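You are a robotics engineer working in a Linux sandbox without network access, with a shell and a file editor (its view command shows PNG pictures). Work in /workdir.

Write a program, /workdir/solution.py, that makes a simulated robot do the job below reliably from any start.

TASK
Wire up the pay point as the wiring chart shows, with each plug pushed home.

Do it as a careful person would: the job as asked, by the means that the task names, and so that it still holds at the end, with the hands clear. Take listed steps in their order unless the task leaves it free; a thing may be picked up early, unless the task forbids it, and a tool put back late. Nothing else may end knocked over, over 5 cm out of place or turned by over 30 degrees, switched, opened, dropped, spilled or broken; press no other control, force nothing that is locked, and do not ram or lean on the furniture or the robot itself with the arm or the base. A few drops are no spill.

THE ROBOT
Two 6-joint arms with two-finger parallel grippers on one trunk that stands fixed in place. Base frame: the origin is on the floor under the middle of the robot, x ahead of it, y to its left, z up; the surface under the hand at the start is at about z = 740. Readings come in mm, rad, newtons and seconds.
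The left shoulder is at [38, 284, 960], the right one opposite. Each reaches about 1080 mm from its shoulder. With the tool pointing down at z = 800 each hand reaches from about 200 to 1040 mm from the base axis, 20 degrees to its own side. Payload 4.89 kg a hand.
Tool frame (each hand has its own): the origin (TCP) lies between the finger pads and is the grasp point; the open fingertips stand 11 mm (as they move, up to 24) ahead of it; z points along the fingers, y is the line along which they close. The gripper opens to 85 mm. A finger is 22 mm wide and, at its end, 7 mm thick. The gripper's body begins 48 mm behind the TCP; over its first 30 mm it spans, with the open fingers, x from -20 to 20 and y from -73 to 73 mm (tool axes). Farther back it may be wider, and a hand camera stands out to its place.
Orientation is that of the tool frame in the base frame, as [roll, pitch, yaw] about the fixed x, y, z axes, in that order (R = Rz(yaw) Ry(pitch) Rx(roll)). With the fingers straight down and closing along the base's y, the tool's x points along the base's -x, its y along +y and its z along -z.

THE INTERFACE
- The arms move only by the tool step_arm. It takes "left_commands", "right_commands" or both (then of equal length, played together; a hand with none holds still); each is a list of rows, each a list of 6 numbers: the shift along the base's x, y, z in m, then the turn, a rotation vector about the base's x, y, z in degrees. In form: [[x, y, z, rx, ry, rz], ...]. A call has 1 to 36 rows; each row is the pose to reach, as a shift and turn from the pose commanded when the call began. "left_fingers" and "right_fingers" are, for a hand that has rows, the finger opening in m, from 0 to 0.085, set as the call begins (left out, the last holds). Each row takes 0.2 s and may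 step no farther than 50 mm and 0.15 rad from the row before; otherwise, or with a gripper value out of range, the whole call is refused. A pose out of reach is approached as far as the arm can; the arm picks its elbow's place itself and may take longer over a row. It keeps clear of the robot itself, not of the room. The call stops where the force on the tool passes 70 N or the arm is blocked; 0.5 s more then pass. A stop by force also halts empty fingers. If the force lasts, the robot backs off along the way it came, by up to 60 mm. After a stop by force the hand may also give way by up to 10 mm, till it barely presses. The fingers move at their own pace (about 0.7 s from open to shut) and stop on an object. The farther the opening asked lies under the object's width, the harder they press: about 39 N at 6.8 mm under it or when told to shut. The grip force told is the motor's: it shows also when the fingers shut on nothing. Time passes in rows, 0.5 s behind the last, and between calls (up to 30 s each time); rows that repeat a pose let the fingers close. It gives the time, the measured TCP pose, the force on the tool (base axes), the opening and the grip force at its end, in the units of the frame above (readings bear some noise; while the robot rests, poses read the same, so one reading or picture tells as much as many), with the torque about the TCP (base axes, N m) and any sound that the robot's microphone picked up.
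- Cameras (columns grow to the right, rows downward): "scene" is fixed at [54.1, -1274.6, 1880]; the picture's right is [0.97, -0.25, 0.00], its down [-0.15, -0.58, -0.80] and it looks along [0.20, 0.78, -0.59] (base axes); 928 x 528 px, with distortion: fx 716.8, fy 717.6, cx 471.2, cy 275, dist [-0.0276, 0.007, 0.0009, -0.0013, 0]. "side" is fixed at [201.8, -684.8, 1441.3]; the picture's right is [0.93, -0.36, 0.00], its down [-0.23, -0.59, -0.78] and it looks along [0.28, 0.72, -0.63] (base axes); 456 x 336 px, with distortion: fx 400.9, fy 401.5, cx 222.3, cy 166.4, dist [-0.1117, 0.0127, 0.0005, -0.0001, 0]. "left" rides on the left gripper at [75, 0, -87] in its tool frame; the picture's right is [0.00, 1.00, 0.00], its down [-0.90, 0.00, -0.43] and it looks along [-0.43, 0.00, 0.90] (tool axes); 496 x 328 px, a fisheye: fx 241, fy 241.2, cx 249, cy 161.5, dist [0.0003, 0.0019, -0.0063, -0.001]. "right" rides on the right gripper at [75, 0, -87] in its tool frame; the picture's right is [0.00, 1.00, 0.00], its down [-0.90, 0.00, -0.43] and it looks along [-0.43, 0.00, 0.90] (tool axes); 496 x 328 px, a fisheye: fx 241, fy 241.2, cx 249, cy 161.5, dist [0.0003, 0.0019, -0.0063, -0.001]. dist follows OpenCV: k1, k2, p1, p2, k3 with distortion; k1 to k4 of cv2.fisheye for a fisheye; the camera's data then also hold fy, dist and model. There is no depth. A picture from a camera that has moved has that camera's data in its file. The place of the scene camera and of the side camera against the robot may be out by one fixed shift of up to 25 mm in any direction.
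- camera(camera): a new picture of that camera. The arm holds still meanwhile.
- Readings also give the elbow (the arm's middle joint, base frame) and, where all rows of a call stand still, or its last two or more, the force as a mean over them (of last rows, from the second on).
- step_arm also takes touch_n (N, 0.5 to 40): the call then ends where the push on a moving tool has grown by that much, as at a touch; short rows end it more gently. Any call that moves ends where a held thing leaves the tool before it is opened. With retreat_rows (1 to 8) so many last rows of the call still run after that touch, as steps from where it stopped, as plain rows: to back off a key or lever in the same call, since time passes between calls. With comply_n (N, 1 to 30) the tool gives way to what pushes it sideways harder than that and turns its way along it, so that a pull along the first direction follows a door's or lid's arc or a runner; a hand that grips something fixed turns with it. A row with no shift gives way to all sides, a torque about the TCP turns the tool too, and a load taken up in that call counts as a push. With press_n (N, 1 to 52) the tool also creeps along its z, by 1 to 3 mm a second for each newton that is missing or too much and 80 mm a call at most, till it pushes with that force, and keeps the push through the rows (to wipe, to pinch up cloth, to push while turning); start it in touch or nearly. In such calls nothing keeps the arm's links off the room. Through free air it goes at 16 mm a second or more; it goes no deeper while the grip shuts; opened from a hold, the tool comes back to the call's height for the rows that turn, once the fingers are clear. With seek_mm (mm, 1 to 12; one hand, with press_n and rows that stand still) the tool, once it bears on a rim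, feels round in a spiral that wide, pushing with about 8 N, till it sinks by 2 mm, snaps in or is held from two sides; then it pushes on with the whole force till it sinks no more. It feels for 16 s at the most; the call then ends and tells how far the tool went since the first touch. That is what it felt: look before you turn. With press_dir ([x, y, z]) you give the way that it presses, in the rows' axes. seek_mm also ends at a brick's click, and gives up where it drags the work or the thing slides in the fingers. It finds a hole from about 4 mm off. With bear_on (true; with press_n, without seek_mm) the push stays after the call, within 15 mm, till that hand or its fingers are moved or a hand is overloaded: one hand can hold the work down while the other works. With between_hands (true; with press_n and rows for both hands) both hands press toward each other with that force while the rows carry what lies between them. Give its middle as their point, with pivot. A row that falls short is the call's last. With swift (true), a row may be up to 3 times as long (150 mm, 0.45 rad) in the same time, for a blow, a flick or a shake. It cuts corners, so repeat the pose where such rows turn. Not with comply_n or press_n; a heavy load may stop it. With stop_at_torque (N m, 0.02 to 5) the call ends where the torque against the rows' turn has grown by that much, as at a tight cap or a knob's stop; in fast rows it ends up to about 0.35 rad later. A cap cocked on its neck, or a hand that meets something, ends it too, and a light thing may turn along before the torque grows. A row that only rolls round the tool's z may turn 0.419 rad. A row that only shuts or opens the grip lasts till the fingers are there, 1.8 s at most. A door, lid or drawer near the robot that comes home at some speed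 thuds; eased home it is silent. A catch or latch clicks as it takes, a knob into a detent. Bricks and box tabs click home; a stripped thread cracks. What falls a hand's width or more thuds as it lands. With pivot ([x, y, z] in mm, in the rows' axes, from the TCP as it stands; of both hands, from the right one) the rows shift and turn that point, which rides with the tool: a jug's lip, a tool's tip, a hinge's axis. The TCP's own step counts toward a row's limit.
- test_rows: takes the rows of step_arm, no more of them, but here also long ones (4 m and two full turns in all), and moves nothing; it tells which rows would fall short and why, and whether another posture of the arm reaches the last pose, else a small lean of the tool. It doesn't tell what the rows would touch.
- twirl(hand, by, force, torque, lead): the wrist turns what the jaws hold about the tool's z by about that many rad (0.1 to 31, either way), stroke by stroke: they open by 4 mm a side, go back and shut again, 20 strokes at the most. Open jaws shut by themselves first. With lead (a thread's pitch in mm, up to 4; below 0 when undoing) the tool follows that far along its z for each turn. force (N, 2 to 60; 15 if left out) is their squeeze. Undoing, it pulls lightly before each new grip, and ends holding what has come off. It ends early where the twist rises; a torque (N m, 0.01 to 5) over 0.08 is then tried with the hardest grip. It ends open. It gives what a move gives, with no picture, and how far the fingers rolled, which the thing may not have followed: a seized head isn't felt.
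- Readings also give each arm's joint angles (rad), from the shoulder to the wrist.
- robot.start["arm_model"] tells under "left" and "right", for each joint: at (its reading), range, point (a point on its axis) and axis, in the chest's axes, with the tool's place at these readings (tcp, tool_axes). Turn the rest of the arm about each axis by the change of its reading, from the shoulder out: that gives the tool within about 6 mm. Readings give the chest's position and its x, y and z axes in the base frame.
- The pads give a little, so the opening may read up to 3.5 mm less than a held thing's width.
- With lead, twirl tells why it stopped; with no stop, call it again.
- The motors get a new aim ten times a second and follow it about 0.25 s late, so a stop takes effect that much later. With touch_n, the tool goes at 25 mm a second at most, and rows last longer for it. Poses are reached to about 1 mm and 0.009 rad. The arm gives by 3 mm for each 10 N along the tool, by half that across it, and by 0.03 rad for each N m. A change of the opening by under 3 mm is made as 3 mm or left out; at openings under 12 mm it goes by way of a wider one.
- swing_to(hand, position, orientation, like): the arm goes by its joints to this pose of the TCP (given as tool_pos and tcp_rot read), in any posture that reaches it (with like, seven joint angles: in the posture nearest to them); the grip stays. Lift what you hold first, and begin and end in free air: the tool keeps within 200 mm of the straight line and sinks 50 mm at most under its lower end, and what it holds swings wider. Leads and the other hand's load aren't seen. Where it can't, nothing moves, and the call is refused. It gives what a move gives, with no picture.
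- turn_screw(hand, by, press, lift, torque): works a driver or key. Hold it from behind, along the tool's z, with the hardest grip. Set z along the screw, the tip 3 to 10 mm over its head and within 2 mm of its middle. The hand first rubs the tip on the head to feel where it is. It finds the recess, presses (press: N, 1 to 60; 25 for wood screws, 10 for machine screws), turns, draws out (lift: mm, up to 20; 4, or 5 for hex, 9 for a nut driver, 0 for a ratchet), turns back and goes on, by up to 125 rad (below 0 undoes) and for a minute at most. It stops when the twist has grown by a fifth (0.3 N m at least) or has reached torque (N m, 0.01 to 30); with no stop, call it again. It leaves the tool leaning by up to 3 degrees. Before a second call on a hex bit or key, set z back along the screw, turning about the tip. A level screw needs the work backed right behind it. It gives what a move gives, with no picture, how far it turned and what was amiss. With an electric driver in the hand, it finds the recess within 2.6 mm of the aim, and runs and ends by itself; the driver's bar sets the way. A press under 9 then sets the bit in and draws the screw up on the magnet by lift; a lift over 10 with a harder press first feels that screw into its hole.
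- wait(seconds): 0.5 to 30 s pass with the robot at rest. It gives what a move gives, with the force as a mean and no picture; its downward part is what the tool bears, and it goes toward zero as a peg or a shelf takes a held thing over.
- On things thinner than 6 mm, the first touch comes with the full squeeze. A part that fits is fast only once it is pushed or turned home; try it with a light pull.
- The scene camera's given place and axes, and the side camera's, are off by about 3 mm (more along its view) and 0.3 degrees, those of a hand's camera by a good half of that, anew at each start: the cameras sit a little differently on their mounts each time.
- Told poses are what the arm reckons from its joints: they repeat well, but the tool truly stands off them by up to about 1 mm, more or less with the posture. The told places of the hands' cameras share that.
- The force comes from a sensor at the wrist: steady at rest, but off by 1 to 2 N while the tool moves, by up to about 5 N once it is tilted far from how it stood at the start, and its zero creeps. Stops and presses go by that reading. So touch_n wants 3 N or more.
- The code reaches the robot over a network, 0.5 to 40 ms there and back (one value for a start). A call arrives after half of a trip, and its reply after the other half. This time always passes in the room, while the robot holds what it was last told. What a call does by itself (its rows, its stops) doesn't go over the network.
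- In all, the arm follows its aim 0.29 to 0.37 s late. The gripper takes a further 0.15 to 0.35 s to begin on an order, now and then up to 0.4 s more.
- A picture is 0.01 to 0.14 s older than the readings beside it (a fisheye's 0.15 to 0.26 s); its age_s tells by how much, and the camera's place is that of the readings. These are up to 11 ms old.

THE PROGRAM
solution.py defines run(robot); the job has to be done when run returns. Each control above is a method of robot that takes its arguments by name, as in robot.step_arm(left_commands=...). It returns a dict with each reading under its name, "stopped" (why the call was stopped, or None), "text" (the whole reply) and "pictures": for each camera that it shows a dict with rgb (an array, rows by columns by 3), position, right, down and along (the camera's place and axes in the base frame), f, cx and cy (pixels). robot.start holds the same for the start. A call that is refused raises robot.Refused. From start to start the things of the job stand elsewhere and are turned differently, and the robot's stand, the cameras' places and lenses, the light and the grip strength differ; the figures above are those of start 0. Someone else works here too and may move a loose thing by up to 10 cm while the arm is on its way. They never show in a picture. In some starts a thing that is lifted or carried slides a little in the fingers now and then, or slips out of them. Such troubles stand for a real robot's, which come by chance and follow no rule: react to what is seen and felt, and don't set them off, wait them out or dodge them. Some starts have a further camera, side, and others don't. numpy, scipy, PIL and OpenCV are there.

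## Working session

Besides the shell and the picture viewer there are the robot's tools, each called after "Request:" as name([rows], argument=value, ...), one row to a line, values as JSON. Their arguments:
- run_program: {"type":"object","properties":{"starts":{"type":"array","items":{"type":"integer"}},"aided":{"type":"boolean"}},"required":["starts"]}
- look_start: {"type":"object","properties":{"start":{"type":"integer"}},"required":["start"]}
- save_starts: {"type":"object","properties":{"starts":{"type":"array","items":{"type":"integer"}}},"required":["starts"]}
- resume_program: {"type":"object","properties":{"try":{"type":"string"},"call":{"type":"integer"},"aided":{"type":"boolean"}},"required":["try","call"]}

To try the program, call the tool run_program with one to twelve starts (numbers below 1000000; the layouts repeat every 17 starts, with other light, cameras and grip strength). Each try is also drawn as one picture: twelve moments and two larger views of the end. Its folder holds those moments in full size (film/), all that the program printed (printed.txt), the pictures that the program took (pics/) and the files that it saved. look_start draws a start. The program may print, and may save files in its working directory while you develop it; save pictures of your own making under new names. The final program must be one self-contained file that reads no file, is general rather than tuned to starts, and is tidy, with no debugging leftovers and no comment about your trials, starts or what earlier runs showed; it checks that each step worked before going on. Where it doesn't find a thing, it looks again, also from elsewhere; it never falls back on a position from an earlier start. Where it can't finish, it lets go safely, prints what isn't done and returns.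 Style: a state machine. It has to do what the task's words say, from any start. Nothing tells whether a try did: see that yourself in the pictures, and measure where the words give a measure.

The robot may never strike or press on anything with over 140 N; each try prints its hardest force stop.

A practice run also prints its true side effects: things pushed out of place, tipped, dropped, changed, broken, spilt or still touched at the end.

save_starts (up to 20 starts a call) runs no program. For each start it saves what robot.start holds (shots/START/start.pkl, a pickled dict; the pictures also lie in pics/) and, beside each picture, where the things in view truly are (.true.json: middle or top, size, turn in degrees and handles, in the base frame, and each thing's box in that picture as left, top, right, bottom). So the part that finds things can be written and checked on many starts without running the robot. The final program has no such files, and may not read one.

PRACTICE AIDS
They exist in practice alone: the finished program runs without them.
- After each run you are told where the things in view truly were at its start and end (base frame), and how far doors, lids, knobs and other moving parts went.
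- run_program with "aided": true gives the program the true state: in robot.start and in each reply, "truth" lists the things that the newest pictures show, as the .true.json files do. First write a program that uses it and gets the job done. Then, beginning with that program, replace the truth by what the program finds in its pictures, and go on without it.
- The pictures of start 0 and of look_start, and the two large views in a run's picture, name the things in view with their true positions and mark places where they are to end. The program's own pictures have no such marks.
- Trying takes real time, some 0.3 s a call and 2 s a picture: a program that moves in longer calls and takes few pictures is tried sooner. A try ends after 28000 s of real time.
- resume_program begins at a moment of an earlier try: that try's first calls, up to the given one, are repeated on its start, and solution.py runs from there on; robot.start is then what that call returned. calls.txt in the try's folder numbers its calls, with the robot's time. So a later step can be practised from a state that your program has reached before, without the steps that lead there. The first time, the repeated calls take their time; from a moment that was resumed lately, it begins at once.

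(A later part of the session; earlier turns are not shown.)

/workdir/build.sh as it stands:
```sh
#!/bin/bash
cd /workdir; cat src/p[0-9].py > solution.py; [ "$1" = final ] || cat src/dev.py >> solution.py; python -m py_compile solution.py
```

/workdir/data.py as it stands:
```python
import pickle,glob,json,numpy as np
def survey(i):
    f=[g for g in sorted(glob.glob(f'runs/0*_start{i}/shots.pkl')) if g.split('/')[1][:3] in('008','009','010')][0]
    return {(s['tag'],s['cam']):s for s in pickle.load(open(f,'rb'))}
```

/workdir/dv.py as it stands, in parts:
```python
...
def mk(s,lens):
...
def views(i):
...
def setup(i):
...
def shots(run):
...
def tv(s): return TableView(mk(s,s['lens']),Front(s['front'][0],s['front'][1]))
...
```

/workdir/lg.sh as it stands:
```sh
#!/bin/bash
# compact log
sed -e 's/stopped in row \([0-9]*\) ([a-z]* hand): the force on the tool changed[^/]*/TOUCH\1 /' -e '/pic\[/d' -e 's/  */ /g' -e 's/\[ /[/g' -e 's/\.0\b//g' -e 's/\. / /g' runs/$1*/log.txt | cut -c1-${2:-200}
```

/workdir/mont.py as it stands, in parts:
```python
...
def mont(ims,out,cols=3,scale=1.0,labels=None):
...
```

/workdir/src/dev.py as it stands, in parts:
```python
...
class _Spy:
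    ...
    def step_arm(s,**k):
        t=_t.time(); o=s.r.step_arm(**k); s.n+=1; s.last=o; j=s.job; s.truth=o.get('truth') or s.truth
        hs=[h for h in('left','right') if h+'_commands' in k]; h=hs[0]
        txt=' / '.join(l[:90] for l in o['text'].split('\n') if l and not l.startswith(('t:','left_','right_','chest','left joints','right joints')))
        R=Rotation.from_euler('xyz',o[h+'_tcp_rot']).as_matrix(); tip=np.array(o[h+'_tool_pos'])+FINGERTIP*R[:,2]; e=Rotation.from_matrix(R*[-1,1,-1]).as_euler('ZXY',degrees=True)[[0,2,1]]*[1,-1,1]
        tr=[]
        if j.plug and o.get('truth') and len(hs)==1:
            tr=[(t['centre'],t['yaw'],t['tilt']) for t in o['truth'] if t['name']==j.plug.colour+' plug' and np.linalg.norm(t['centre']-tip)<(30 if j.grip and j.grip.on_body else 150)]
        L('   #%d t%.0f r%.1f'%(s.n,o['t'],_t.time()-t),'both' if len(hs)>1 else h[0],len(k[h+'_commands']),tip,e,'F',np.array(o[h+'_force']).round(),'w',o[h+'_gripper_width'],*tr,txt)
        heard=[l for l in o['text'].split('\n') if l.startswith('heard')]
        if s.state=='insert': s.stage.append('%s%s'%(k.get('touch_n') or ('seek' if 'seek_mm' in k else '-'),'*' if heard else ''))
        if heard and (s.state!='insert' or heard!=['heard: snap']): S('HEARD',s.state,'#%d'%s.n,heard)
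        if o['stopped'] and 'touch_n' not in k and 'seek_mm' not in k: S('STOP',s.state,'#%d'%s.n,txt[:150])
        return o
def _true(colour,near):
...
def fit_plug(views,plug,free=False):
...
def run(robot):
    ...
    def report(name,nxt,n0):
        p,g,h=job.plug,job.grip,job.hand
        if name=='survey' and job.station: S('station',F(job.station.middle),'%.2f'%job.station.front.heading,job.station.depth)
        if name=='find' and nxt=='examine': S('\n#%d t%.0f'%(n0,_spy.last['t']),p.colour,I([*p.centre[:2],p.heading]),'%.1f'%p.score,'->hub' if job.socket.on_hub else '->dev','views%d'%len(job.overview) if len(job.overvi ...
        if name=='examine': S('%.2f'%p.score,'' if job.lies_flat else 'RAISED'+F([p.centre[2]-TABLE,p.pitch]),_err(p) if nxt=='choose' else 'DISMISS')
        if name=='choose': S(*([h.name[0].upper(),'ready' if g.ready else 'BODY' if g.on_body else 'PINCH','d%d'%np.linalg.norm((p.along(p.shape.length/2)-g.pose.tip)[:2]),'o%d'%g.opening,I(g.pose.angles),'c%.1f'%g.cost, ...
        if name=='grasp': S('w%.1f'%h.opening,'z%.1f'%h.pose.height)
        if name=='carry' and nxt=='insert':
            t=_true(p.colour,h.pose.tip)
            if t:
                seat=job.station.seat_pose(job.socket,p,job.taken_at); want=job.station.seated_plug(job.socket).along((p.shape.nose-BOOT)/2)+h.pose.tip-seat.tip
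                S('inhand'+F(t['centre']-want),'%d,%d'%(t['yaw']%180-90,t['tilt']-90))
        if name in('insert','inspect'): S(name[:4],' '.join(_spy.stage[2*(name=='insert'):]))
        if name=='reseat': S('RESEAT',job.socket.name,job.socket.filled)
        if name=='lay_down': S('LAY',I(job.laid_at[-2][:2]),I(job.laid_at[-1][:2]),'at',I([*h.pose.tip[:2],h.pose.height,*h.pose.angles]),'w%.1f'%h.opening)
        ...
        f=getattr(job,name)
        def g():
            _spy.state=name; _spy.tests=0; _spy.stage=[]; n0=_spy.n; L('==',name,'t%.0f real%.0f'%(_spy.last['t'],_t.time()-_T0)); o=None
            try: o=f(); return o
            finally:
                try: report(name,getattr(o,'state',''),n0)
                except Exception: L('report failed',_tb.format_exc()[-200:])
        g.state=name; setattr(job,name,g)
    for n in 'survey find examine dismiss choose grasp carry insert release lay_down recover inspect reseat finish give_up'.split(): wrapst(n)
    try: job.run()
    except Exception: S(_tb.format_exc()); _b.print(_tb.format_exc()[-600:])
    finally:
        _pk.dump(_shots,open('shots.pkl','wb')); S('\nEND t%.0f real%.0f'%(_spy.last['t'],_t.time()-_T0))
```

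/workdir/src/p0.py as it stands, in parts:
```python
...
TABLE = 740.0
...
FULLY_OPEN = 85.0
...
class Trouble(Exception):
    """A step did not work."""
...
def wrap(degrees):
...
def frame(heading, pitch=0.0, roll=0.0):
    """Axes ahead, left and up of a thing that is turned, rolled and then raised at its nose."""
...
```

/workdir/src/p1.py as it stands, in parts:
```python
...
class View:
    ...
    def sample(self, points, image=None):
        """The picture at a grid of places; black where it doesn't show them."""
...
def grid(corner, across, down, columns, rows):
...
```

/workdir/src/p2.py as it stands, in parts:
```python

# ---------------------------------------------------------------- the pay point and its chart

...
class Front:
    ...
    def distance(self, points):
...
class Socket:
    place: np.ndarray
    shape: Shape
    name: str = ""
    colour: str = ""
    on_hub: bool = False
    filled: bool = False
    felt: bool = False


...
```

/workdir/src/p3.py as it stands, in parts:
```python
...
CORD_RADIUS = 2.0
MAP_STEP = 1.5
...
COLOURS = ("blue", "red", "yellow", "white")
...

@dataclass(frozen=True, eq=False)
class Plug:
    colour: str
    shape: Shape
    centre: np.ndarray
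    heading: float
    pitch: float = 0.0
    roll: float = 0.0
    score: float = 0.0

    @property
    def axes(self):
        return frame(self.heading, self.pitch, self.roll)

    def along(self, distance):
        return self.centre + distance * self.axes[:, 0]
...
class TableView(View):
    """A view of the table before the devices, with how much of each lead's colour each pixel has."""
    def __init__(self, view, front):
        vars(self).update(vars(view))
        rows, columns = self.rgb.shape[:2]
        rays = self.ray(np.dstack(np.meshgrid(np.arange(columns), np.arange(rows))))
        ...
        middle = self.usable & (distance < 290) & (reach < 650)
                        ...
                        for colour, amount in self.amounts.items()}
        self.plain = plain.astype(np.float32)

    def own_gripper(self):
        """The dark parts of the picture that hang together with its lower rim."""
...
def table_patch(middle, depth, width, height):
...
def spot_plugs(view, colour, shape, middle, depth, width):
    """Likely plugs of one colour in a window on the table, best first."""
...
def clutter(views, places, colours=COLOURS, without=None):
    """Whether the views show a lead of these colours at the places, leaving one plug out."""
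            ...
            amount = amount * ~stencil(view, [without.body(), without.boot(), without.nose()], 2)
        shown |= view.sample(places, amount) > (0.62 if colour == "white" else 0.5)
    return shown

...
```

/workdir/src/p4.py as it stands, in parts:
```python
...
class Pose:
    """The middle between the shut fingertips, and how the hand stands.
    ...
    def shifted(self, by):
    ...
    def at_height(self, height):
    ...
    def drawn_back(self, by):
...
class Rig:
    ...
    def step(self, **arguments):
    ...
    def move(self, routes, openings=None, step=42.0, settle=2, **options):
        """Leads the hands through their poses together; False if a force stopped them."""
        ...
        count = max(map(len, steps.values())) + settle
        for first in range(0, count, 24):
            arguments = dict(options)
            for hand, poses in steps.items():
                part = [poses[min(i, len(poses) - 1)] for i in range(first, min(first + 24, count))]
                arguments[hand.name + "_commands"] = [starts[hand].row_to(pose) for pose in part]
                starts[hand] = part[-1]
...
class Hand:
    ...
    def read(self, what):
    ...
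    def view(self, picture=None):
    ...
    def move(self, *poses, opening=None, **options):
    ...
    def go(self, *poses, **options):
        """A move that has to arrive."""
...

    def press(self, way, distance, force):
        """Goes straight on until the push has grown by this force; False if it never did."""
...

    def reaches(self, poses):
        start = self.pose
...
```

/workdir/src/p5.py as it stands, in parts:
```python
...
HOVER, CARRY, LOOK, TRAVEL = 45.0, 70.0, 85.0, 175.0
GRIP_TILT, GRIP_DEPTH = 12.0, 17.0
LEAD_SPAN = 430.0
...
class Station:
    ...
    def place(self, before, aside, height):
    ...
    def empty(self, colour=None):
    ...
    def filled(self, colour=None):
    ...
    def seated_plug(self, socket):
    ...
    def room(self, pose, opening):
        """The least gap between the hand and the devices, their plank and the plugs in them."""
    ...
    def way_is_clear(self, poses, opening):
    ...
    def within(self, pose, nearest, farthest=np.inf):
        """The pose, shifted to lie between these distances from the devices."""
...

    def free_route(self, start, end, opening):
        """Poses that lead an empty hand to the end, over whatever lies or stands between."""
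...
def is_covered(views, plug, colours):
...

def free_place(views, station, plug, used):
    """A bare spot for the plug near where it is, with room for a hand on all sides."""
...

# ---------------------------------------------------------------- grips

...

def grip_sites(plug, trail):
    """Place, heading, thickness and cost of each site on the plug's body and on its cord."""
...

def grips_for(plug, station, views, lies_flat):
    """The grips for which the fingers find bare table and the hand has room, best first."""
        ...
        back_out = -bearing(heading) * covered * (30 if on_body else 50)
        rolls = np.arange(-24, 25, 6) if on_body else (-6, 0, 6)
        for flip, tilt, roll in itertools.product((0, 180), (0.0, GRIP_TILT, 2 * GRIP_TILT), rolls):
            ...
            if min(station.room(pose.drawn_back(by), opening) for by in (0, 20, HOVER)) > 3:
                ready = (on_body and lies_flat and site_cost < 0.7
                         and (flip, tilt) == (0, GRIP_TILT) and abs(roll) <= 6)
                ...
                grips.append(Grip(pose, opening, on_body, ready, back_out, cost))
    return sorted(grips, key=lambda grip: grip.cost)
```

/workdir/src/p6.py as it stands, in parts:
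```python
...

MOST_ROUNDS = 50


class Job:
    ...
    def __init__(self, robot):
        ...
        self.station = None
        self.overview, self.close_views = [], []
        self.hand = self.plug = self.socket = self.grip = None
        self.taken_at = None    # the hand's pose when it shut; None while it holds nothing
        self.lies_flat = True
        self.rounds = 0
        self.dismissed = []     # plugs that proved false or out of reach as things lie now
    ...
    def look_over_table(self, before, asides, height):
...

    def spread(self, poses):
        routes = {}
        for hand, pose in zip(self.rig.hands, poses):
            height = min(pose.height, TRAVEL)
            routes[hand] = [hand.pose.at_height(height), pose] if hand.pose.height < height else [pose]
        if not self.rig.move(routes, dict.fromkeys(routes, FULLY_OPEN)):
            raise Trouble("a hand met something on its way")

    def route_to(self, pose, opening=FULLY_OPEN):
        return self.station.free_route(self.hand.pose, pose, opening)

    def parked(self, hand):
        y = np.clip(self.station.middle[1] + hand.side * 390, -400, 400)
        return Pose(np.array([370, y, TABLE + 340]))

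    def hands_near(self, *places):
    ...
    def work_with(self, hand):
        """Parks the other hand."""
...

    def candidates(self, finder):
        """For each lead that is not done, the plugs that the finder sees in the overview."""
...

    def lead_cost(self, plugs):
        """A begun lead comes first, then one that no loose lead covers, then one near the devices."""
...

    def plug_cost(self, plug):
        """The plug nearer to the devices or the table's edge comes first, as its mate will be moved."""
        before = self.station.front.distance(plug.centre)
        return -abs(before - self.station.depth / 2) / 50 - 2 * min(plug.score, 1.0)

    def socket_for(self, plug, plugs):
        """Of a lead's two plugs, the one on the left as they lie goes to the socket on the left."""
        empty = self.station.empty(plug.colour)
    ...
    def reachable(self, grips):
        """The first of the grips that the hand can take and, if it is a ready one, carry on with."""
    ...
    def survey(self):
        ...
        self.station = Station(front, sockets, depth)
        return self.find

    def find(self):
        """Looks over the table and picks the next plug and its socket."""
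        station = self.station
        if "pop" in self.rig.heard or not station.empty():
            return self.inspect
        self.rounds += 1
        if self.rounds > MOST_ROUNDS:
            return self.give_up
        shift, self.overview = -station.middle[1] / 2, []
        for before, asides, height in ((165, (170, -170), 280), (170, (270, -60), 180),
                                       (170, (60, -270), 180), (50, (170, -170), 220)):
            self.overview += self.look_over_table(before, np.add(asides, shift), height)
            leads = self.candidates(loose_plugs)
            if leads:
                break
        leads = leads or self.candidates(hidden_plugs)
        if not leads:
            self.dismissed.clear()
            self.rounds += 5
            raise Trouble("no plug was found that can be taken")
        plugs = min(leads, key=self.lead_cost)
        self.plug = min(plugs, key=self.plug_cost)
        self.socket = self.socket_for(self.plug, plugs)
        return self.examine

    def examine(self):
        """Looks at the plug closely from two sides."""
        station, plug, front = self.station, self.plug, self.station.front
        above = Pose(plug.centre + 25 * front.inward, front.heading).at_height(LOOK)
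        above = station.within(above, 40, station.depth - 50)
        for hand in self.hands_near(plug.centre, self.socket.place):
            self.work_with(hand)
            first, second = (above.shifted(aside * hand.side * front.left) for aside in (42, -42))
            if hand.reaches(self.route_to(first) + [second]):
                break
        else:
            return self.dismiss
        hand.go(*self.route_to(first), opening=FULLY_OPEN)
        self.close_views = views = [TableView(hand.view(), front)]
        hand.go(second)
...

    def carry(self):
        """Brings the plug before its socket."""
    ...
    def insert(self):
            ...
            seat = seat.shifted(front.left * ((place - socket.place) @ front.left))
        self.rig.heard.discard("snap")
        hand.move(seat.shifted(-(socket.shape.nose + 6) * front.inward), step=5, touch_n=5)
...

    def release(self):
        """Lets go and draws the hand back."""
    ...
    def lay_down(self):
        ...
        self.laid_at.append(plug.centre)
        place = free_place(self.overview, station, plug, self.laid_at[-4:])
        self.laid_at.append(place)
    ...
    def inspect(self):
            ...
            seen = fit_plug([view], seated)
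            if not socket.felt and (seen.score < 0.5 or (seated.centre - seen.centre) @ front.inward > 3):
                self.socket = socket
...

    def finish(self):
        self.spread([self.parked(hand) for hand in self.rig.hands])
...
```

```bash
cd /workdir && ./lg.sh 013_start2 230 | grep -E '^ #(20[4-9]|21[0-5]|23[0-9]|24[0-3]) '; ./lg.sh 013_start0 200 | grep -E '^ #(2[5-9]|3[0-2]) '; ./lg.sh 013_start1 200 | grep -E '^ #(10[3-9]|5[4-9]|23[2-7]) '
```

```text
 #204 t345 r1.2 l 7 [309.2 -171.2 741 ] [60.3 12 0.1] F [-1 1 2.] w 30.1 ([310, -169, 747], 151, 92) TOUCH6 
 #205 t346 r0.9 l 3 [309.3 -171.4 742.9] [60.3 12 0.1] F [-0 1 0.] w 30.1 ([310, -169, 747], 151, 92) 
 #206 t348 r1.9 l 2 [309.3 -171.4 743 ] [60.3 12 0.1] F [-0 1 0.] w 13.1 ([310, -169, 747], 151, 92) 
 #207 t365 r44.7 l 24 [379.3 166.4 809.6] [18.6 12 -0.1] F [-0 1 0.] w 13.1 ([382, 167, 814], 109, 92) 
 #208 t375 r42 l 13 [449.9 316.5 777.9] [-0.1 12.1 -0.3] F [-1 0 0.] w 13.1 ([454, 316, 782], 90, 93) 
 #210 t377 r7 l 6 [467 315.9 778.3] [-0.1 11.9 0.5] F [-1 1 0.] w 13.1 ([471, 315, 783], 90, 92) 
 #211 t378 r5.8 l 13 [473.6 315.8 777.3] [0 11.9 0.5] F [1 1 -1.] w 13.1 ([477, 315, 782], 90, 92) TOUCH6 
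 #212 t380 r6.9 l 21 [478.8 315.9 777.2] [-0 11.4 0.3] F [2 -0 -1.] w 13.1 ([483, 315, 781], 90, 92) TOUCH8 
 #213 t392 r34.6 l 5 [479.7 315.6 776.8] [0.5 12.2 1.2] F [-1 0 -2.] w 13.1 ([483, 315, 781], 91, 92) the left tool went since the first touch: [0.7, -0.6, -0.3] / heard: snap / stopped in row 5 (left hand): it sank and bears agai
 #214 t394 r5.8 l 20 [482 316 776.7] [0.6 11.5 1.3] F [-1 1 -0.] w 13.1 ([484, 315, 781], 91, 92) TOUCH8 
 #215 t396 r1.5 l 2 [482 315.8 777.8] [0.6 11.9 1.1] F [0 1 0.] w 23.2 ([484, 315, 781], 91, 92) 
 #230 t416 r2.8 r 7 [361.3 -128.4 740.9] [-67.3 11.9 -0 ] F [1 1 -0.] w 30.4 ([362, -131, 747], 24, 90) TOUCH6 
 #231 t418 r1.7 r 3 [361.2 -128.1 743 ] [-67.3 11.9 0.1] F [0 0 -0.] w 30.4 ([362, -131, 747], 24, 90) 
 #232 t419 r3.1 r 2 [361.2 -128.1 742.9] [-67.3 11.9 0.1] F [0 1 -0.] w 13.6 ([362, -131, 747], 23, 90) 
 #234 t430 r42.3 r 22 [450.9 -22.9 777.8] [-0.3 11.9 0.3] F [0 0 -0.] w 13.6 ([453, -23, 782], 90, 90) 
 #236 t432 r5.2 r 6 [467.3 -22.3 778.1] [0.1 11.9 0.2] F [1 -0 -0.] w 13.6 ([470, -22, 782], 90, 90) 
 #237 t434 r5.7 r 13 [474.6 -21.7 777.4] [0.1 11.9 0.2] F [0 1 -2.] w 13.6 ([477, -22, 781], 90, 90) TOUCH6 
 #238 t436 r7.8 r 21 [479.9 -22 776.8] [0.5 11.4 -0 ] F [0 0 0.] w 13.6 ([481, -22, 780], 90, 96) TOUCH9 
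 #239 t452 r45.9 r 5 [480.8 -20.7 786.1] [0 11.6 -1 ] F [-8 -3 -2.] w 13.6 ([481, -21, 786], 89, 79) the right tool went since the first touch: [1, 1.8, 9.1]
 #240 t455 r5.9 r 21 [489.5 -20.9 786.7] [0.1 10.4 -1.6] F [-3 0 -1.] w 13.6 ([481, -21, 787], 89, 77) TOUCH13 
 #242 t457 r3.9 r 15 [486.4 -20.7 786.2] [0 10.3 -1.6] F [-7 -0 -1.] w 13.6 ([478, -21, 786], 89, 79) TOUCH3 
 #243 t459 r3.6 r 2 [486.5 -20.7 786.2] [0 10.2 -1.6] F [1 0 -1.] w 24 ([478, -16, 777], 77, 99) 
 #26 t26 r2.9 l 17 [446.7 95.6 790.2] [80.9 0.2 -24.2] F [-1 0 -0.] w 33.1 
 #28 t29 r1.7 l 10 [462.5 92.8 755.7] [80.9 0.3 -23.7] F [-1 -0 -0.] w 33.1 ([466, 92, 746], 172, 90) 
 #29 t31 r1.1 l 7 [462.4 92.9 747.5] [80.9 0.3 -23.7] F [-1 -0 -0.] w 33.1 ([466, 92, 746], 172, 90) TOUCH7 
 #30 t32 r0.8 l 3 [462.6 92.8 748.7] [80.9 0.3 -23.7] F [-1 0 -0.] w 33.1 ([466, 92, 746], 172, 90) 
 #31 t34 r2.7 l 2 [462.9 92.7 751.6] [81 0.3 -24 ] F [-2 0 6.] w 0 ([469, 92, 746], 171, 90) 
 #32 t36 r3.6 l 2 [462.6 92.6 752.9] [81 0.3 -24.2] F [-2 0 3.] w 8.8 ([467, 92, 749], 171, 90) 
 #54 t83 r20.9 r 21 [503.9 -135.1 779.2] [-0 12 -0.] F [0 0 -0.] w 17.2 ([507, -135, 782], -90, 90) 
 #56 t85 r3.2 r 6 [519.1 -135.5 778.9] [-0 12 -0.] F [0 0 -1.] w 17.2 ([522, -135, 782], -90, 90) 
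 #57 t87 r2.5 r 13 [523 -135.3 779 ] [-0 12 -0.] F [0 0 1.] w 17.2 ([526, -135, 782], -90, 90) TOUCH4 
 #58 t89 r4.2 r 20 [530.6 -135 779.4] [-0.1 11.6 -0.2] F [-2 0 -1.] w 16.8 ([533, -135, 782], -90, 90) heard: snap / TOUCH9 
 #59 t90 r1.6 r 2 [530.7 -134.9 779.4] [-0 11.9 0.3] F [0 0 0.] w 26.9 ([533, -135, 782], -90, 90) 
 #104 t172 r3.3 l 6 [520.3 230.3 779.2] [0.2 11.9 -0.2] F [1 1 0.] w 17.2 ([522, 230, 787], -90, 90) 
 #105 t174 r2.5 l 13 [525 230.2 778.9] [0.2 11.7 -0.2] F [0 0 1.] w 17.2 ([527, 230, 786], -90, 90) TOUCH6 
 #106 t176 r2.4 l 20 [525.1 230.1 778.9] [0.1 11.8 0 ] F [-0 1 0.] w 17.2 ([527, 229, 786], -90, 90) TOUCH6 
 #107 t186 r18.1 l 5 [527.9 230.2 774.9] [0.7 12.2 0.3] F [0 1 1.] w 17.2 ([529, 230, 782], -89, 89) the left tool went since the first touch: [2.4, -0.2, -4.1] / stopped in row 5 (left hand): it sank
 #108 t188 r4.3 l 20 [531.6 230.3 774.9] [0.5 11.4 0.3] F [-1 1 -0.] w 17.2 ([533, 230, 782], -90, 89) heard: snap / TOUCH9 
 #109 t190 r1.6 l 2 [532.3 230 775.2] [0.5 11.9 0.1] F [1 1 1.] w 26.9 ([533, 230, 782], -90, 90) 
 #232 t430 r43.2 l 14 [500.8 366.7 778.1] [0.2 11.8 -0.2] F [1 0 1.] w 13.7 ([504, 366, 782], -90, 90) 
 #234 t432 r9.8 l 6 [516.9 366.2 778.7] [-0.2 11.8 0.1] F [1 0 1.] w 13.7 ([521, 366, 782], -90, 90) 
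 #235 t434 r8.9 l 12 [524.3 365.8 778.1] [-0.2 11.8 0.1] F [2 1 -0.] w 13.7 ([528, 365, 782], -90, 90) TOUCH6 
 #236 t437 r9.5 l 20 [531.2 365.9 777.6] [-0.2 10.9 0.2] F [1 1 1.] w 13.7 ([535, 365, 781], -90, 92) heard: snap / TOUCH10 
 #237 t438 r2.1 l 2 [531.7 366.7 778.5] [-0.3 11.7 0.3] F [1 0 0.] w 23.9 ([535, 365, 781], -90, 92) 
```

```bash
cd /workdir && cat > ov.py <<'E'
# overview maps of a run: python ov.py run [first last]
from dv import *
import sys
SH=shots(sys.argv[1]); ov=[s for s in SH if s['tag']=='find']
lo,hi=(int(sys.argv[2]),int(sys.argv[3])) if len(sys.argv)>2 else (0,9999)
ims=[]
for a,b in zip(ov[::2],ov[1::2]):
    if not lo<=a['n']<=hi: continue
    f=a['front'][0]; mid=np.mean([k[0] for k in a['socks'] if k[3]],0)
    P=grid([f[0]+10,mid[1]+400,TABLE+4],-Y*1.9,-X*1.9,420,180)
    A,B=mk(a,a['lens']),mk(b,b['lens'])
    im=np.where((P[...,1]>(A.origin[1]+B.origin[1])/2)[...,None],A.sample(P),B.sample(P))[...,::-1].copy()
    cv2.putText(im,'#%d'%a['n'],(4,172),0,.5,(0,255,255),1); ims.append(im)
mont(ims[:15],'v/ov.png',3)
E
python ov.py 013_start2 0 250
```

```text
(no output)
```

View /workdir/v/ov.png

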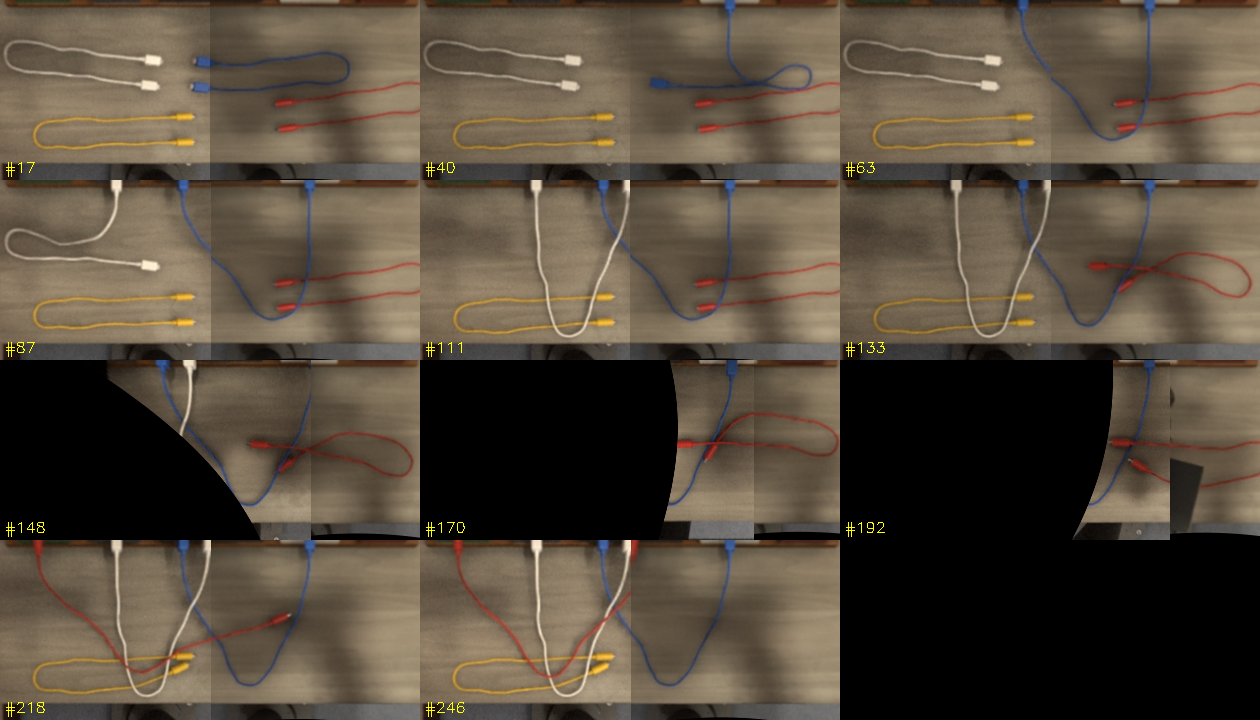

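```bash
cd /workdir && ./lg.sh 013_start2 250 | grep -E -A1 '^ #(11[89]|12[0-9]|13[0-2]|14[3-7]|16[7-9]) '| grep -v '^--' | head -40; sed -n '140,150p' runs/013_start2/calls.txt | cut -c1-200
```

```text
 #120 t199 r3.8 l 17 [277.6 -191.2 785 ] [-85.9 0.1 -0.1] F [0 -0 0.] w 20 ([270, -144, 747], 8, 90) ([315, -139, 747], 8, 90) 
 #121 t201 r2.2 l 10 [276.9 -191 747 ] [-85.9 -0.3 0.2] F [-0 -0 0.] w 20 ([270, -144, 747], 8, 90) ([315, -139, 747], 8, 90) 
 #122 t203 r1.2 l 7 [276.7 -190.9 739.2] [-85.9 -0.3 0.2] F [0 0 1.] w 20 ([270, -144, 747], 8, 90) ([315, -139, 747], 8, 90) TOUCH6 
 #123 t204 r0.8 l 3 [276.8 -191.1 740.6] [-85.9 -0.3 0.2] F [0 -0 0.] w 20 ([270, -144, 747], 8, 90) ([315, -139, 747], 8, 90) 
 #124 t206 r3.7 l 2 [276.8 -191.1 740.6] [-85.9 -0.3 0.2] F [0 0 0.] w 3.2 ([275, -141, 747], -1, 90) ([315, -139, 747], 8, 90) 
>> w3.2 z0.6
 #127 t219 r28.5 l 21 [349.7 -135.4 764.6] [-85.9 -0.5 -0.3] F [-0 -0 0.] w 3.2 ([346, -86, 763], 5, 73) ([318, -137, 747], 26, 90) 
 #128 t221 r8.3 l 9 [349.7 -135.6 743.1] [-85.9 -0.4 -0.2] F [1 1 2.] w 3.2 ([346, -86, 748], 3, 86) ([314, -139, 747], 33, 90) TOUCH8 
 #129 t222 r4.4 l 3 [349.5 -135.5 744.3] [-85.9 -0.5 -0.3] F [-0 0 0.] w 3.2 ([346, -86, 748], 4, 85) ([314, -139, 747], 33, 90) 
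>> LAY (270,-144) (343,-88) at (350,-135,4,-86,-1,0) w3.2
 #130 t224 r4.3 l 2 [349.8 -135.6 744.5] [-85.9 -0.4 -0.2] F [1 0 0.] w 13.1 ([346, -86, 748], 3, 87) ([313, -139, 747], 33, 90) 
 #131 t226 r3.5 l 7 [349.2 -135.2 798.8] [-85.9 -0.3 -0.2] F [-0 0 -0.] w 13.1 ([347, -91, 750], -1, 79) ([311, -140, 747], 34, 90) 
== find t226 real329
 #132 t230 r2.6 both 17 [335.5 169.7 1020.2] [0.3 0.2 -0.1] F [-0 -0 0.] w 85.1 
>> 
 #143 t244 r4.5 l 10 [328.4 -164.6 747.6] [-55.5 -0.1 0 ] F [0 -0 1.] w 11.2 ([349, -91, 748], -1, 86) ([312, -139, 747], 34, 90) 
 #144 t245 r4.5 l 7 [328.5 -164.5 743.2] [-55.5 -0.1 0 ] F [0 0 2.] w 11.2 ([349, -92, 748], -2, 84) ([312, -139, 747], 34, 90) TOUCH5 
>> w11.2 z3.2
 #145 t247 r3.7 l 2 [328.4 -164.6 743.4] [-55.5 -0.1 0 ] F [-0 0 1.] w 19.2 ([349, -89, 748], -2, 85) ([312, -139, 747], 34, 90) 
 #146 t248 r2.8 l 6 [328.5 -164.7 787.6] [-55.5 -0.1 0 ] F [0 -0 -0.] w 19.2 ([349, -93, 749], -5, 81) ([310, -139, 747], 36, 90) 
== find t248 real358
 #147 t250 r1.4 both 15 [328.3 -164.3 914.9] [-55.4 0.4 -0.1] F [-0 0 -0.] w 85.1 right hand out of reach, approached as far as the arm can: row 4 (row 4: the arm would mee
>> 
 #167 t284 r2.6 l 2 [405.6 -221.3 741.2] [-88 0.2 -0 ] F [-0 0 -0.] w 13.1 ([352, -103, 749], 4, 81) ([339, -153, 747], 58, 90) 
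 #168 t286 r1.8 l 7 [405.2 -220.8 796.4] [-88 0.2 -0 ] F [0 0 -0.] w 13.1 ([352, -103, 749], 4, 81) ([339, -153, 747], 58, 90) 
== find t286 real421
 #169 t287 r1.3 both 17 [405 -220.7 875.7] [-88 0.2 -0.2] F [0 -0 -0.] w 85.1 right hand out of reach, approached as far as the arm can: row 2 (row 2: the arm would mee
>> 
140 236.3 s camera
141 236.8 s test_rows
142 241.1 s step_arm
143 243.7 s step_arm
144 245.2 s step_arm
145 246.6 s step_arm
146 248.5 s step_arm
147 250.5 s step_arm
148 250.5 s camera
149 250.6 s camera
150 252.4 s step_arm
```

```bash
cd /workdir && python ov.py 013_start1 0 400
```

```text
(no output)
```

View /workdir/v/ov.png

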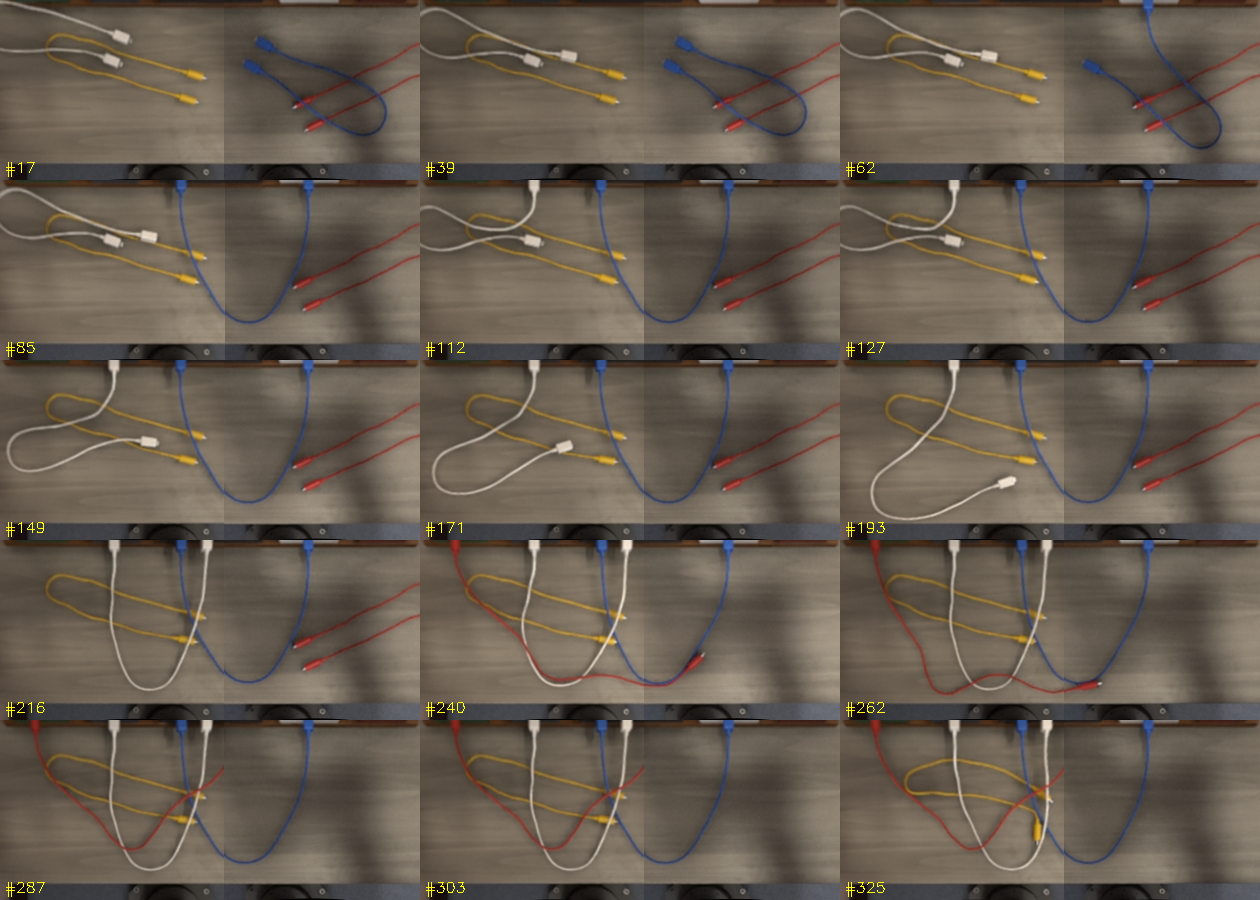

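```bash
cd /workdir && python - <<'E'
def sub(f,a,b):
    s=open(f).read(); assert s.count(a)==1,(f,a,s.count(a)); open(f,'w').write(s.replace(a,b))
def between(f,a,b,new):
    s=open(f).read(); i=s.index(a); j=s.index(b,i); open(f,'w').write(s[:i]+new+s[j:])
sub('src/p2.py',"    felt: bool = False\n","    redone: bool = False\n")
sub('src/p3.py','''        shown |= view.sample(places, amount) > (0.62 if colour == "white" else 0.5)
''','''        shown |= view.sample(places, amount) > view.cord_level + 0.12 * (colour == "white")
''')
sub('src/p3.py','''        self.plain = plain.astype(np.float32)
''','''        self.plain = plain.astype(np.float32)
        self.cord_level = np.interp(self.origin[2] - TABLE, (200, 390), (0.45, 0.24))
''')
between('src/p4.py','    def press(self','    def reaches(self','''    def touch(self, pose):
        """Goes slowly toward the pose, till it meets something."""
        self.move(pose, step=2, settle=0, touch_n=4)

    def push(self, line, way, force):
        """Pushes along the line through a pose up to this force, making up for the arm's sag."""
        start = line.shifted(way * ((self.pose.tip - line.tip) @ way))
        loaded = replace(start.shifted(16 * way + 1.1 * Z), tilt=start.tilt + 1.5)
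        self.move(start, loaded, loaded.shifted(24 * way), step=2, settle=0, touch_n=force)

    def feel_round(self, way, point):
        """Feels for a hole with the held thing's point, given from the TCP."""
        self.rig.step(**{self.name + "_commands": [[0.0] * 6] * 5}, press_n=9, seek_mm=4,
                      press_dir=way.tolist(), pivot=point.tolist())

    def wiggle(self, way, force):
        """Keeps up a push while the hand goes a little up, down and to both sides."""
        start, aside = self.pose, np.cross(Z, way)
        poses = [start.shifted(by) for by in (2.5 * Z, 1.5 * aside, -1.5 * aside, -1.5 * Z, 0 * Z)]
        self.move(*poses, step=0.75, press_n=force, press_dir=way.tolist())

''')
sub('src/p4.py','''        for first in range(0, count, 24):
            arguments = dict(options)
            for hand, poses in steps.items():
                part = [poses[min(i, len(poses) - 1)] for i in range(first, min(first + 24, count))]
''','''        for first in range(0, count, 24):
            arguments = dict(options)
            for hand, poses in steps.items():
                part = [poses[min(i, len(poses) - 1)] for i in range(first, min(first + 24, count))]
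''')
# p5
between('src/p5.py','def free_place(','# ------------------------------------------------------------'+'---- grips','''def free_place(views, station, plug, others, used):
    """A bare spot for the plug near where it is, from which its cord misses the other plugs."""
    places = table_patch(station.place(station.depth / 2, 0, 0), station.depth, 640, CORD_RADIUS)
    bare = ndimage.distance_transform_edt(~clutter(views, places)) * MAP_STEP
    before = station.front.distance(places)

    def away_from(place):
        return np.linalg.norm((places - place)[..., :2], axis=-1)

    cost = np.maximum(38 - bare, 0) / 5 + away_from(plug.centre) / 80
    cost += np.maximum(np.abs(places[..., 1]) - 170, 0) / 30 + np.maximum(95 - before, 0) / 40
    cost += 100 * ((before < 70) | (before > station.depth - 85))
    cost += sum(2.0 * (away_from(place) < 40) for place in used)
    for other in others:
        ahead, aside, _ = np.moveaxis((places - other.centre) @ frame(plug.heading), -1, 0)
        cost += 1.5 * ((ahead > 0) & (ahead < 140) & (np.abs(aside) < 28))
    for socket in station.filled():
        cost += 5 * (away_from(socket.place) < 95)
        cost += np.maximum(away_from(socket.place) - LEAD_SPAN, 0) / 10 * (socket.colour == plug.colour)
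    return places[np.unravel_index(cost.argmin(), cost.shape)]


''')
between('src/p5.py','@dataclass(frozen=True, eq=False)\nclass Grip','def grip_sites','''@dataclass(frozen=True, eq=False)
class Grip:
    """A way to take up a plug, by its body or its cord; a ready one also serves to plug it in."""
    pose: Pose
    opening: float
    on_body: bool
    ready: bool
    back_out: np.ndarray
    cost: float

    def fits(self, width, shape):
        return abs(width - shape.width) < 1.8 if self.on_body else 1 < width < 9


''')
between('src/p5.py','        rolls = np.arange','    return sorted(grips','''        leans = (itertools.product((0.0, GRIP_TILT, 2 * GRIP_TILT), (0, 6, -6, 12, -12, 17, -17, 21, -21))
                 if on_body else ((0.0, 0), (GRIP_TILT, 0), (0.0, 6), (0.0, -6)))
        for flip, (tilt, roll) in itertools.product((0, 180), leans):
            spread = min(opening, width + 11) if roll else opening
            lift = 11 * np.sin(np.radians(tilt)) + (spread / 2 + 7) * abs(np.sin(np.radians(roll)))
            pose = Pose(place, wrap(heading + flip), tilt, roll)
            pose = pose.drawn_back((pose.height - max(lift, pose.height - 12)) / pose.axes[2, 2])
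            if min(station.room(pose.drawn_back(by), spread) for by in (0, 20, HOVER)) > 1.5:
                ready = (on_body and lies_flat and site_cost < 0.7
                         and (flip, tilt) == (0, GRIP_TILT) and abs(roll) <= 12)
                cost = site_cost + crowding + abs(roll) / 12 + tilt / 24 + abs(pose.heading) / 360
                grips.append(Grip(pose, spread, on_body, ready, back_out, cost))
''')
# p6
f='src/p6.py'
sub(f,"MOST_ROUNDS = 50\n","MOST_ROUNDS = 60\n")
sub(f,"        self.overview, self.close_views = [], []\n","        self.overview, self.close_views, self.others = [], [], []\n")
between(f,'    def spread(self','    def route_to','''    def spread(self, poses):
        """Sends both hands to their poses, first one that stands in the other's way."""
        routes = {}
        for hand, pose in zip(self.rig.hands, poses):
            height = min(pose.height, TRAVEL)
            routes[hand] = [hand.pose.at_height(height), pose] if hand.pose.height < height else [pose]
        for hand, other in zip(self.rig.hands, reversed(poses)):
            if hand.side * (hand.pose.tip[1] - other.tip[1]) < 220:
                hand.go(*routes[hand], opening=None if hand.pose.height < LOOK else FULLY_OPEN)
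                routes[hand] = routes[hand][-1:]
        self.rig.move(routes, dict.fromkeys(routes, FULLY_OPEN))
        if any(np.linalg.norm(hand.pose.tip - route[-1].tip) > 8 for hand, route in routes.items()):
            raise Trouble("a hand did not get where it was sent")

''')
between(f,'    def candidates(self','    def lead_cost','''    def candidates(self, finder, least):
        """For each lead that is not done, the plugs that the finder sees with at least this score."""
        leads = []
        for colour in filter(self.station.empty, COLOURS):
            plugs = [plug for plug in finder(self.overview, self.station, colour)
                     if plug.score >= least and not any(
                         other.colour == colour and np.linalg.norm(other.centre - plug.centre) < 15
                         for other in self.dismissed)]
            if plugs:
                leads.append(plugs[:len(self.station.empty(colour))])
        return leads

''')
between(f,'    def plug_cost(self','    def socket_for','''    def plug_cost(self, plug):
        """A free plug comes first, then the one nearer to the devices or to the table's edge."""
        before = self.station.front.distance(plug.centre)
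        return (2 * is_covered(self.overview, plug, COLOURS) - 2 * min(plug.score, 1.0)
                - abs(before - self.station.depth / 2) / 50)

''')
between(f,'        shift, self.overview = ','    def examine(self','''        shift, self.overview = -station.middle[1] / 2, []
        for before, asides, height in ((165, (170, -170), 280), (170, (270, -60), 180),
                                       (170, (60, -270), 180), (50, (170, -170), 220)):
            self.overview += self.look_over_table(before, np.add(asides, shift), height)
            leads = self.candidates(loose_plugs, 0.85)
            if leads:
                break
        leads = leads or self.candidates(hidden_plugs, 0) or self.candidates(loose_plugs, 0)
        if not leads:
            self.dismissed.clear()
            self.rounds += 5
            raise Trouble("no plug was found that can be taken")
        plugs = min(leads, key=self.lead_cost)
        self.plug = min(plugs, key=self.plug_cost)
        self.others = [plug for plug in itertools.chain(*leads) if plug is not self.plug]
        self.socket = self.socket_for(self.plug, plugs)
        self.dismissed.append(self.plug)
        return self.examine

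''')
between(f,'''        else:
            return self.dismiss
        hand.go''','    def carry(self','''        else:
            return self.find
        hand.go(*self.route_to(first), opening=FULLY_OPEN)
        self.close_views = views = [TableView(hand.view(), front)]
        hand.go(second)
        views.append(TableView(hand.view(), front))
        if plug.score == 0:
            return self.choose
        spotted = [found for view in views
                   for found in spot_plugs(view, plug.colour, plug.shape, plug.centre, 90, 90)]
        if not spotted:
            return self.find
        plug = max(spotted, key=lambda found: found.score - np.linalg.norm(found.centre - plug.centre) / 50)
        plug = fit_plug(views, fit_plug(views, plug))
        leaning = fit_plug(views, plug, free=True)
        if not leaning.lies_flat:
            leaning = fit_plug(views, leaning, free=True)
        self.plug = plug if leaning.lies_flat or leaning.score < plug.score + 0.02 else leaning
        if self.plug.score < 0.55:
            return self.find
        for socket in station.empty(plug.colour):
            if np.linalg.norm(station.seated_plug(socket).centre - self.plug.centre) < 18:
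                self.socket = socket
                return self.unplug
        return self.choose

    def choose(self):
        """Picks a hand and a grip, if possible one with which the plug can go straight in."""
        station, plug = self.station, self.plug
        near_front = plug.score > 0 and station.front.distance(plug.centre) < 45
        if near_front and self.mishaps and station.rake_pose(plug):
            return self.rake
        grips = [grip for grip in grips_for(plug, station, self.close_views)
                 if not any(np.linalg.norm(grip.pose.tip - other.pose.tip) < 8 for other in self.mishaps)
                 and (grip.on_body or not (near_front and station.rake_pose(plug)))]
        for ready in (True, False):
            some = [grip for grip in grips if grip.ready == ready]
            for hand in sorted(self.rig.hands, key=lambda hand: hand is not self.hand) if some else ():
                self.work_with(hand)
                self.grip = self.reachable(some)
                if self.grip:
                    return self.grasp
        self.mishaps.clear()
        return self.rake if near_front and station.rake_pose(plug) else self.find

    def rake(self):
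        """Draws a plug that lies too near the devices for a grip out with the shut fingertips."""
        front, pose = self.station.front, self.station.rake_pose(self.plug)
        self.work_with(self.hands_near(self.plug.centre)[0])
        hand = self.hand
        hand.go(*self.route_to(pose.drawn_back(HOVER), 0), opening=0, step=30)
        hand.move(pose.drawn_back(-6), step=4, settle=0, touch_n=4)
        hand.move(hand.pose.shifted(-26 * front.inward), step=2, press_n=5, press_dir=[0, 0, -1])
        hand.move(hand.pose.drawn_back(HOVER), step=12)
        self.mishaps.clear()
        self.dismissed.clear()
        return self.find

    def grasp(self):
        """Feels down to the table on both sides of the plug or its cord, and shuts the fingers."""
        hand, grip, plug = self.hand, self.grip, self.plug
        self.dismissed.pop()
        hand.go(*self.route_to(grip.pose.drawn_back(HOVER), grip.opening), opening=grip.opening, step=30)
        if grip.on_body:
            seen = fit_plug([TableView(hand.view(), self.station.front)], plug)
            if seen.score < 0.4 or np.linalg.norm(seen.centre - plug.centre) > 5:
                raise Trouble(f"the {plug.colour} plug is no longer where it was seen")
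        self.mishaps.append(grip)
        if hand.move(grip.pose.drawn_back(7), step=5, touch_n=5):
            hand.touch(grip.pose.shifted(-7 * Z))
        if hand.pose.height > grip.pose.height + (2.5 if grip.ready or not grip.on_body else 4):
            raise Trouble(f"a finger met something beside the {plug.colour} plug")
        if grip.on_body and abs(grip.pose.roll) > 6:
            hand.grip(plug.shape.width + 3.5)
            hand.touch(hand.pose.shifted(-7 * Z))
        elif grip.on_body:
            hand.move(hand.pose.shifted(1.5 * Z))
        hand.grip(0)
        turned_over = plug.shape.flat and grip.on_body and abs(hand.opening - plug.shape.height) < 1.8
        if not (turned_over or grip.fits(hand.opening, plug.shape)):
            raise Trouble(f"the fingers shut to {hand.opening:.0f} mm at the {plug.colour} plug")
        self.taken_at = hand.pose
        self.mishaps.clear()
        self.dismissed.clear()
        return self.carry if grip.ready and not turned_over else self.lay_down

''')
between(f,'''        self.rig.heard.discard("snap")''','    def release(self','''        heard, way = self.rig.heard, front.inward
        heard.discard("snap")
        hand.move(seat.shifted(-(socket.shape.nose + 6) * way), step=5, touch_n=5)
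        hand.touch(seat.shifted(12 * way))
        touched = hand.pose
        hand.push(seat, way, 30)
        if "snap" not in heard and (hand.pose.tip - touched.tip) @ way < 2:
            hand.feel_round(way, point)
            hand.push(hand.pose, way, 30)
        if "snap" not in heard:
            hand.wiggle(way, 25)
        if "snap" not in heard:
            hand.push(hand.pose, way, 40)
        if "snap" not in heard:
            hand.move(hand.pose.shifted(-35 * way), step=4)
            raise Trouble(f"the {socket.colour} plug did not go into {socket.name}")
        socket.filled = True
        return self.release

''')
sub(f,"free_place(self.overview, station, plug, self.laid_at[-4:])","free_place(self.overview, station, plug, self.others, self.laid_at[-4:])")
between(f,"            if not socket.felt and","    def finish(self",'''            if not socket.redone and (seen.score < 0.5 or (seated.centre - seen.centre) @ front.inward > 5):
                self.socket, socket.redone = socket, True
                self.rig.heard.add("pop")
                return self.unplug
        return self.find if station.empty() else self.finish

    def unplug(self):
        """Draws out a plug that is not home, if it is still at its socket, to put it in anew."""
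        station, socket = self.station, self.socket
        socket.filled = False
        self.plug = plug = station.seated_plug(socket)
        pose = Pose(plug.along(-8) - 7 * Z, station.front.heading, GRIP_TILT)
        self.grip = grip = Grip(pose, plug.shape.width + 14, True, False, 0 * Z, 0.0)
        self.work_with(self.hands_near(socket.place)[0])
        hand = self.hand
        hand.go(*self.route_to(pose.drawn_back(HOVER), grip.opening), opening=grip.opening, step=30)
        hand.move(pose, step=5, touch_n=4)
        hand.grip(0)
        if not grip.fits(hand.opening, plug.shape):
            return self.release
        self.taken_at = hand.pose
        hand.move(hand.pose.shifted(-35 * station.front.inward), step=3)
        self.dismissed.clear()
        return self.lay_down

''')
sub(f,"        self.lies_flat = True\n","")
sub('src/p5.py',"def grips_for(plug, station, views, lies_flat):","def grips_for(plug, station, views):")
sub('src/p5.py',"on_body and lies_flat and","on_body and plug.lies_flat and")
sub('src/p5.py',"    def free_route(self",'''    def rake_pose(self, plug):
        """Where shut fingertips stand to draw a plug away from the devices; None without room."""
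        pose = Pose(plug.centre + (plug.shape.width / 2 + 12) * self.front.inward, self.front.heading, 20)
        pose = self.within(pose, 18).at_height(6)
        return pose if self.way_is_clear([pose.drawn_back(HOVER), pose.drawn_back(8)], 0) else None

    def free_route(self''')
d='src/dev.py'
sub(d,"'' if job.lies_flat else","'' if p.lies_flat else")
sub(d,"if name=='reseat': S('RESEAT',job.socket.name,job.socket.filled)","if name in('unplug','rake'): S(name.upper(),job.socket.name,'w%.1f'%h.opening)")
sub(d,"examine dismiss choose","examine rake choose"); sub(d,"inspect reseat","inspect unplug")
sub(d,"('seek' if 'seek_mm' in k else '-')","('seek' if 'seek_mm' in k else 'WIGGLE' if 'press_n' in k else '-')")
sub(d,"if nxt=='grasp' else ['NOGRIP']","if nxt=='grasp' else ['NOGRIP']")
sub(d,"        if name in('insert','inspect'): S(name[:4],' '.join(_spy.stage[2*(name=='insert'):]))",
"""        if name in('insert','inspect'): S(name[:3],' '.join(_spy.stage[2*(name=='insert'):]))
        if name=='insert' and _true(p.colour,h.pose.tip): t=_true(p.colour,h.pose.tip); S('z%d,%d'%(t['centre'][2]-782,t['tilt']-90))""")
E
./build.sh && cat > t6.py <<'E'
from dv import *
ims=[]
for i in (1,3,7,12,13,16):
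    V,f,S=setup(i); P=grid([f.point[0],450,TABLE+2],-Y*1.5,-X*1.5,600,220)
    c=clutter([V['top','left'],V['top','right']],P); ims.append((c*255).astype('u1'))
SH=shots('013_start1'); ov=[s for s in SH if s['tag']=='find']
for k in (16,28):
    P=grid([550,450,TABLE+2],-Y*1.5,-X*1.5,600,220); ims.append((clutter([tv(s) for s in ov[k:k+2]],P)*255).astype('u1'))
mont(ims,'v/a.png',2)
E
python t6.py
```

```text
(no output)
```

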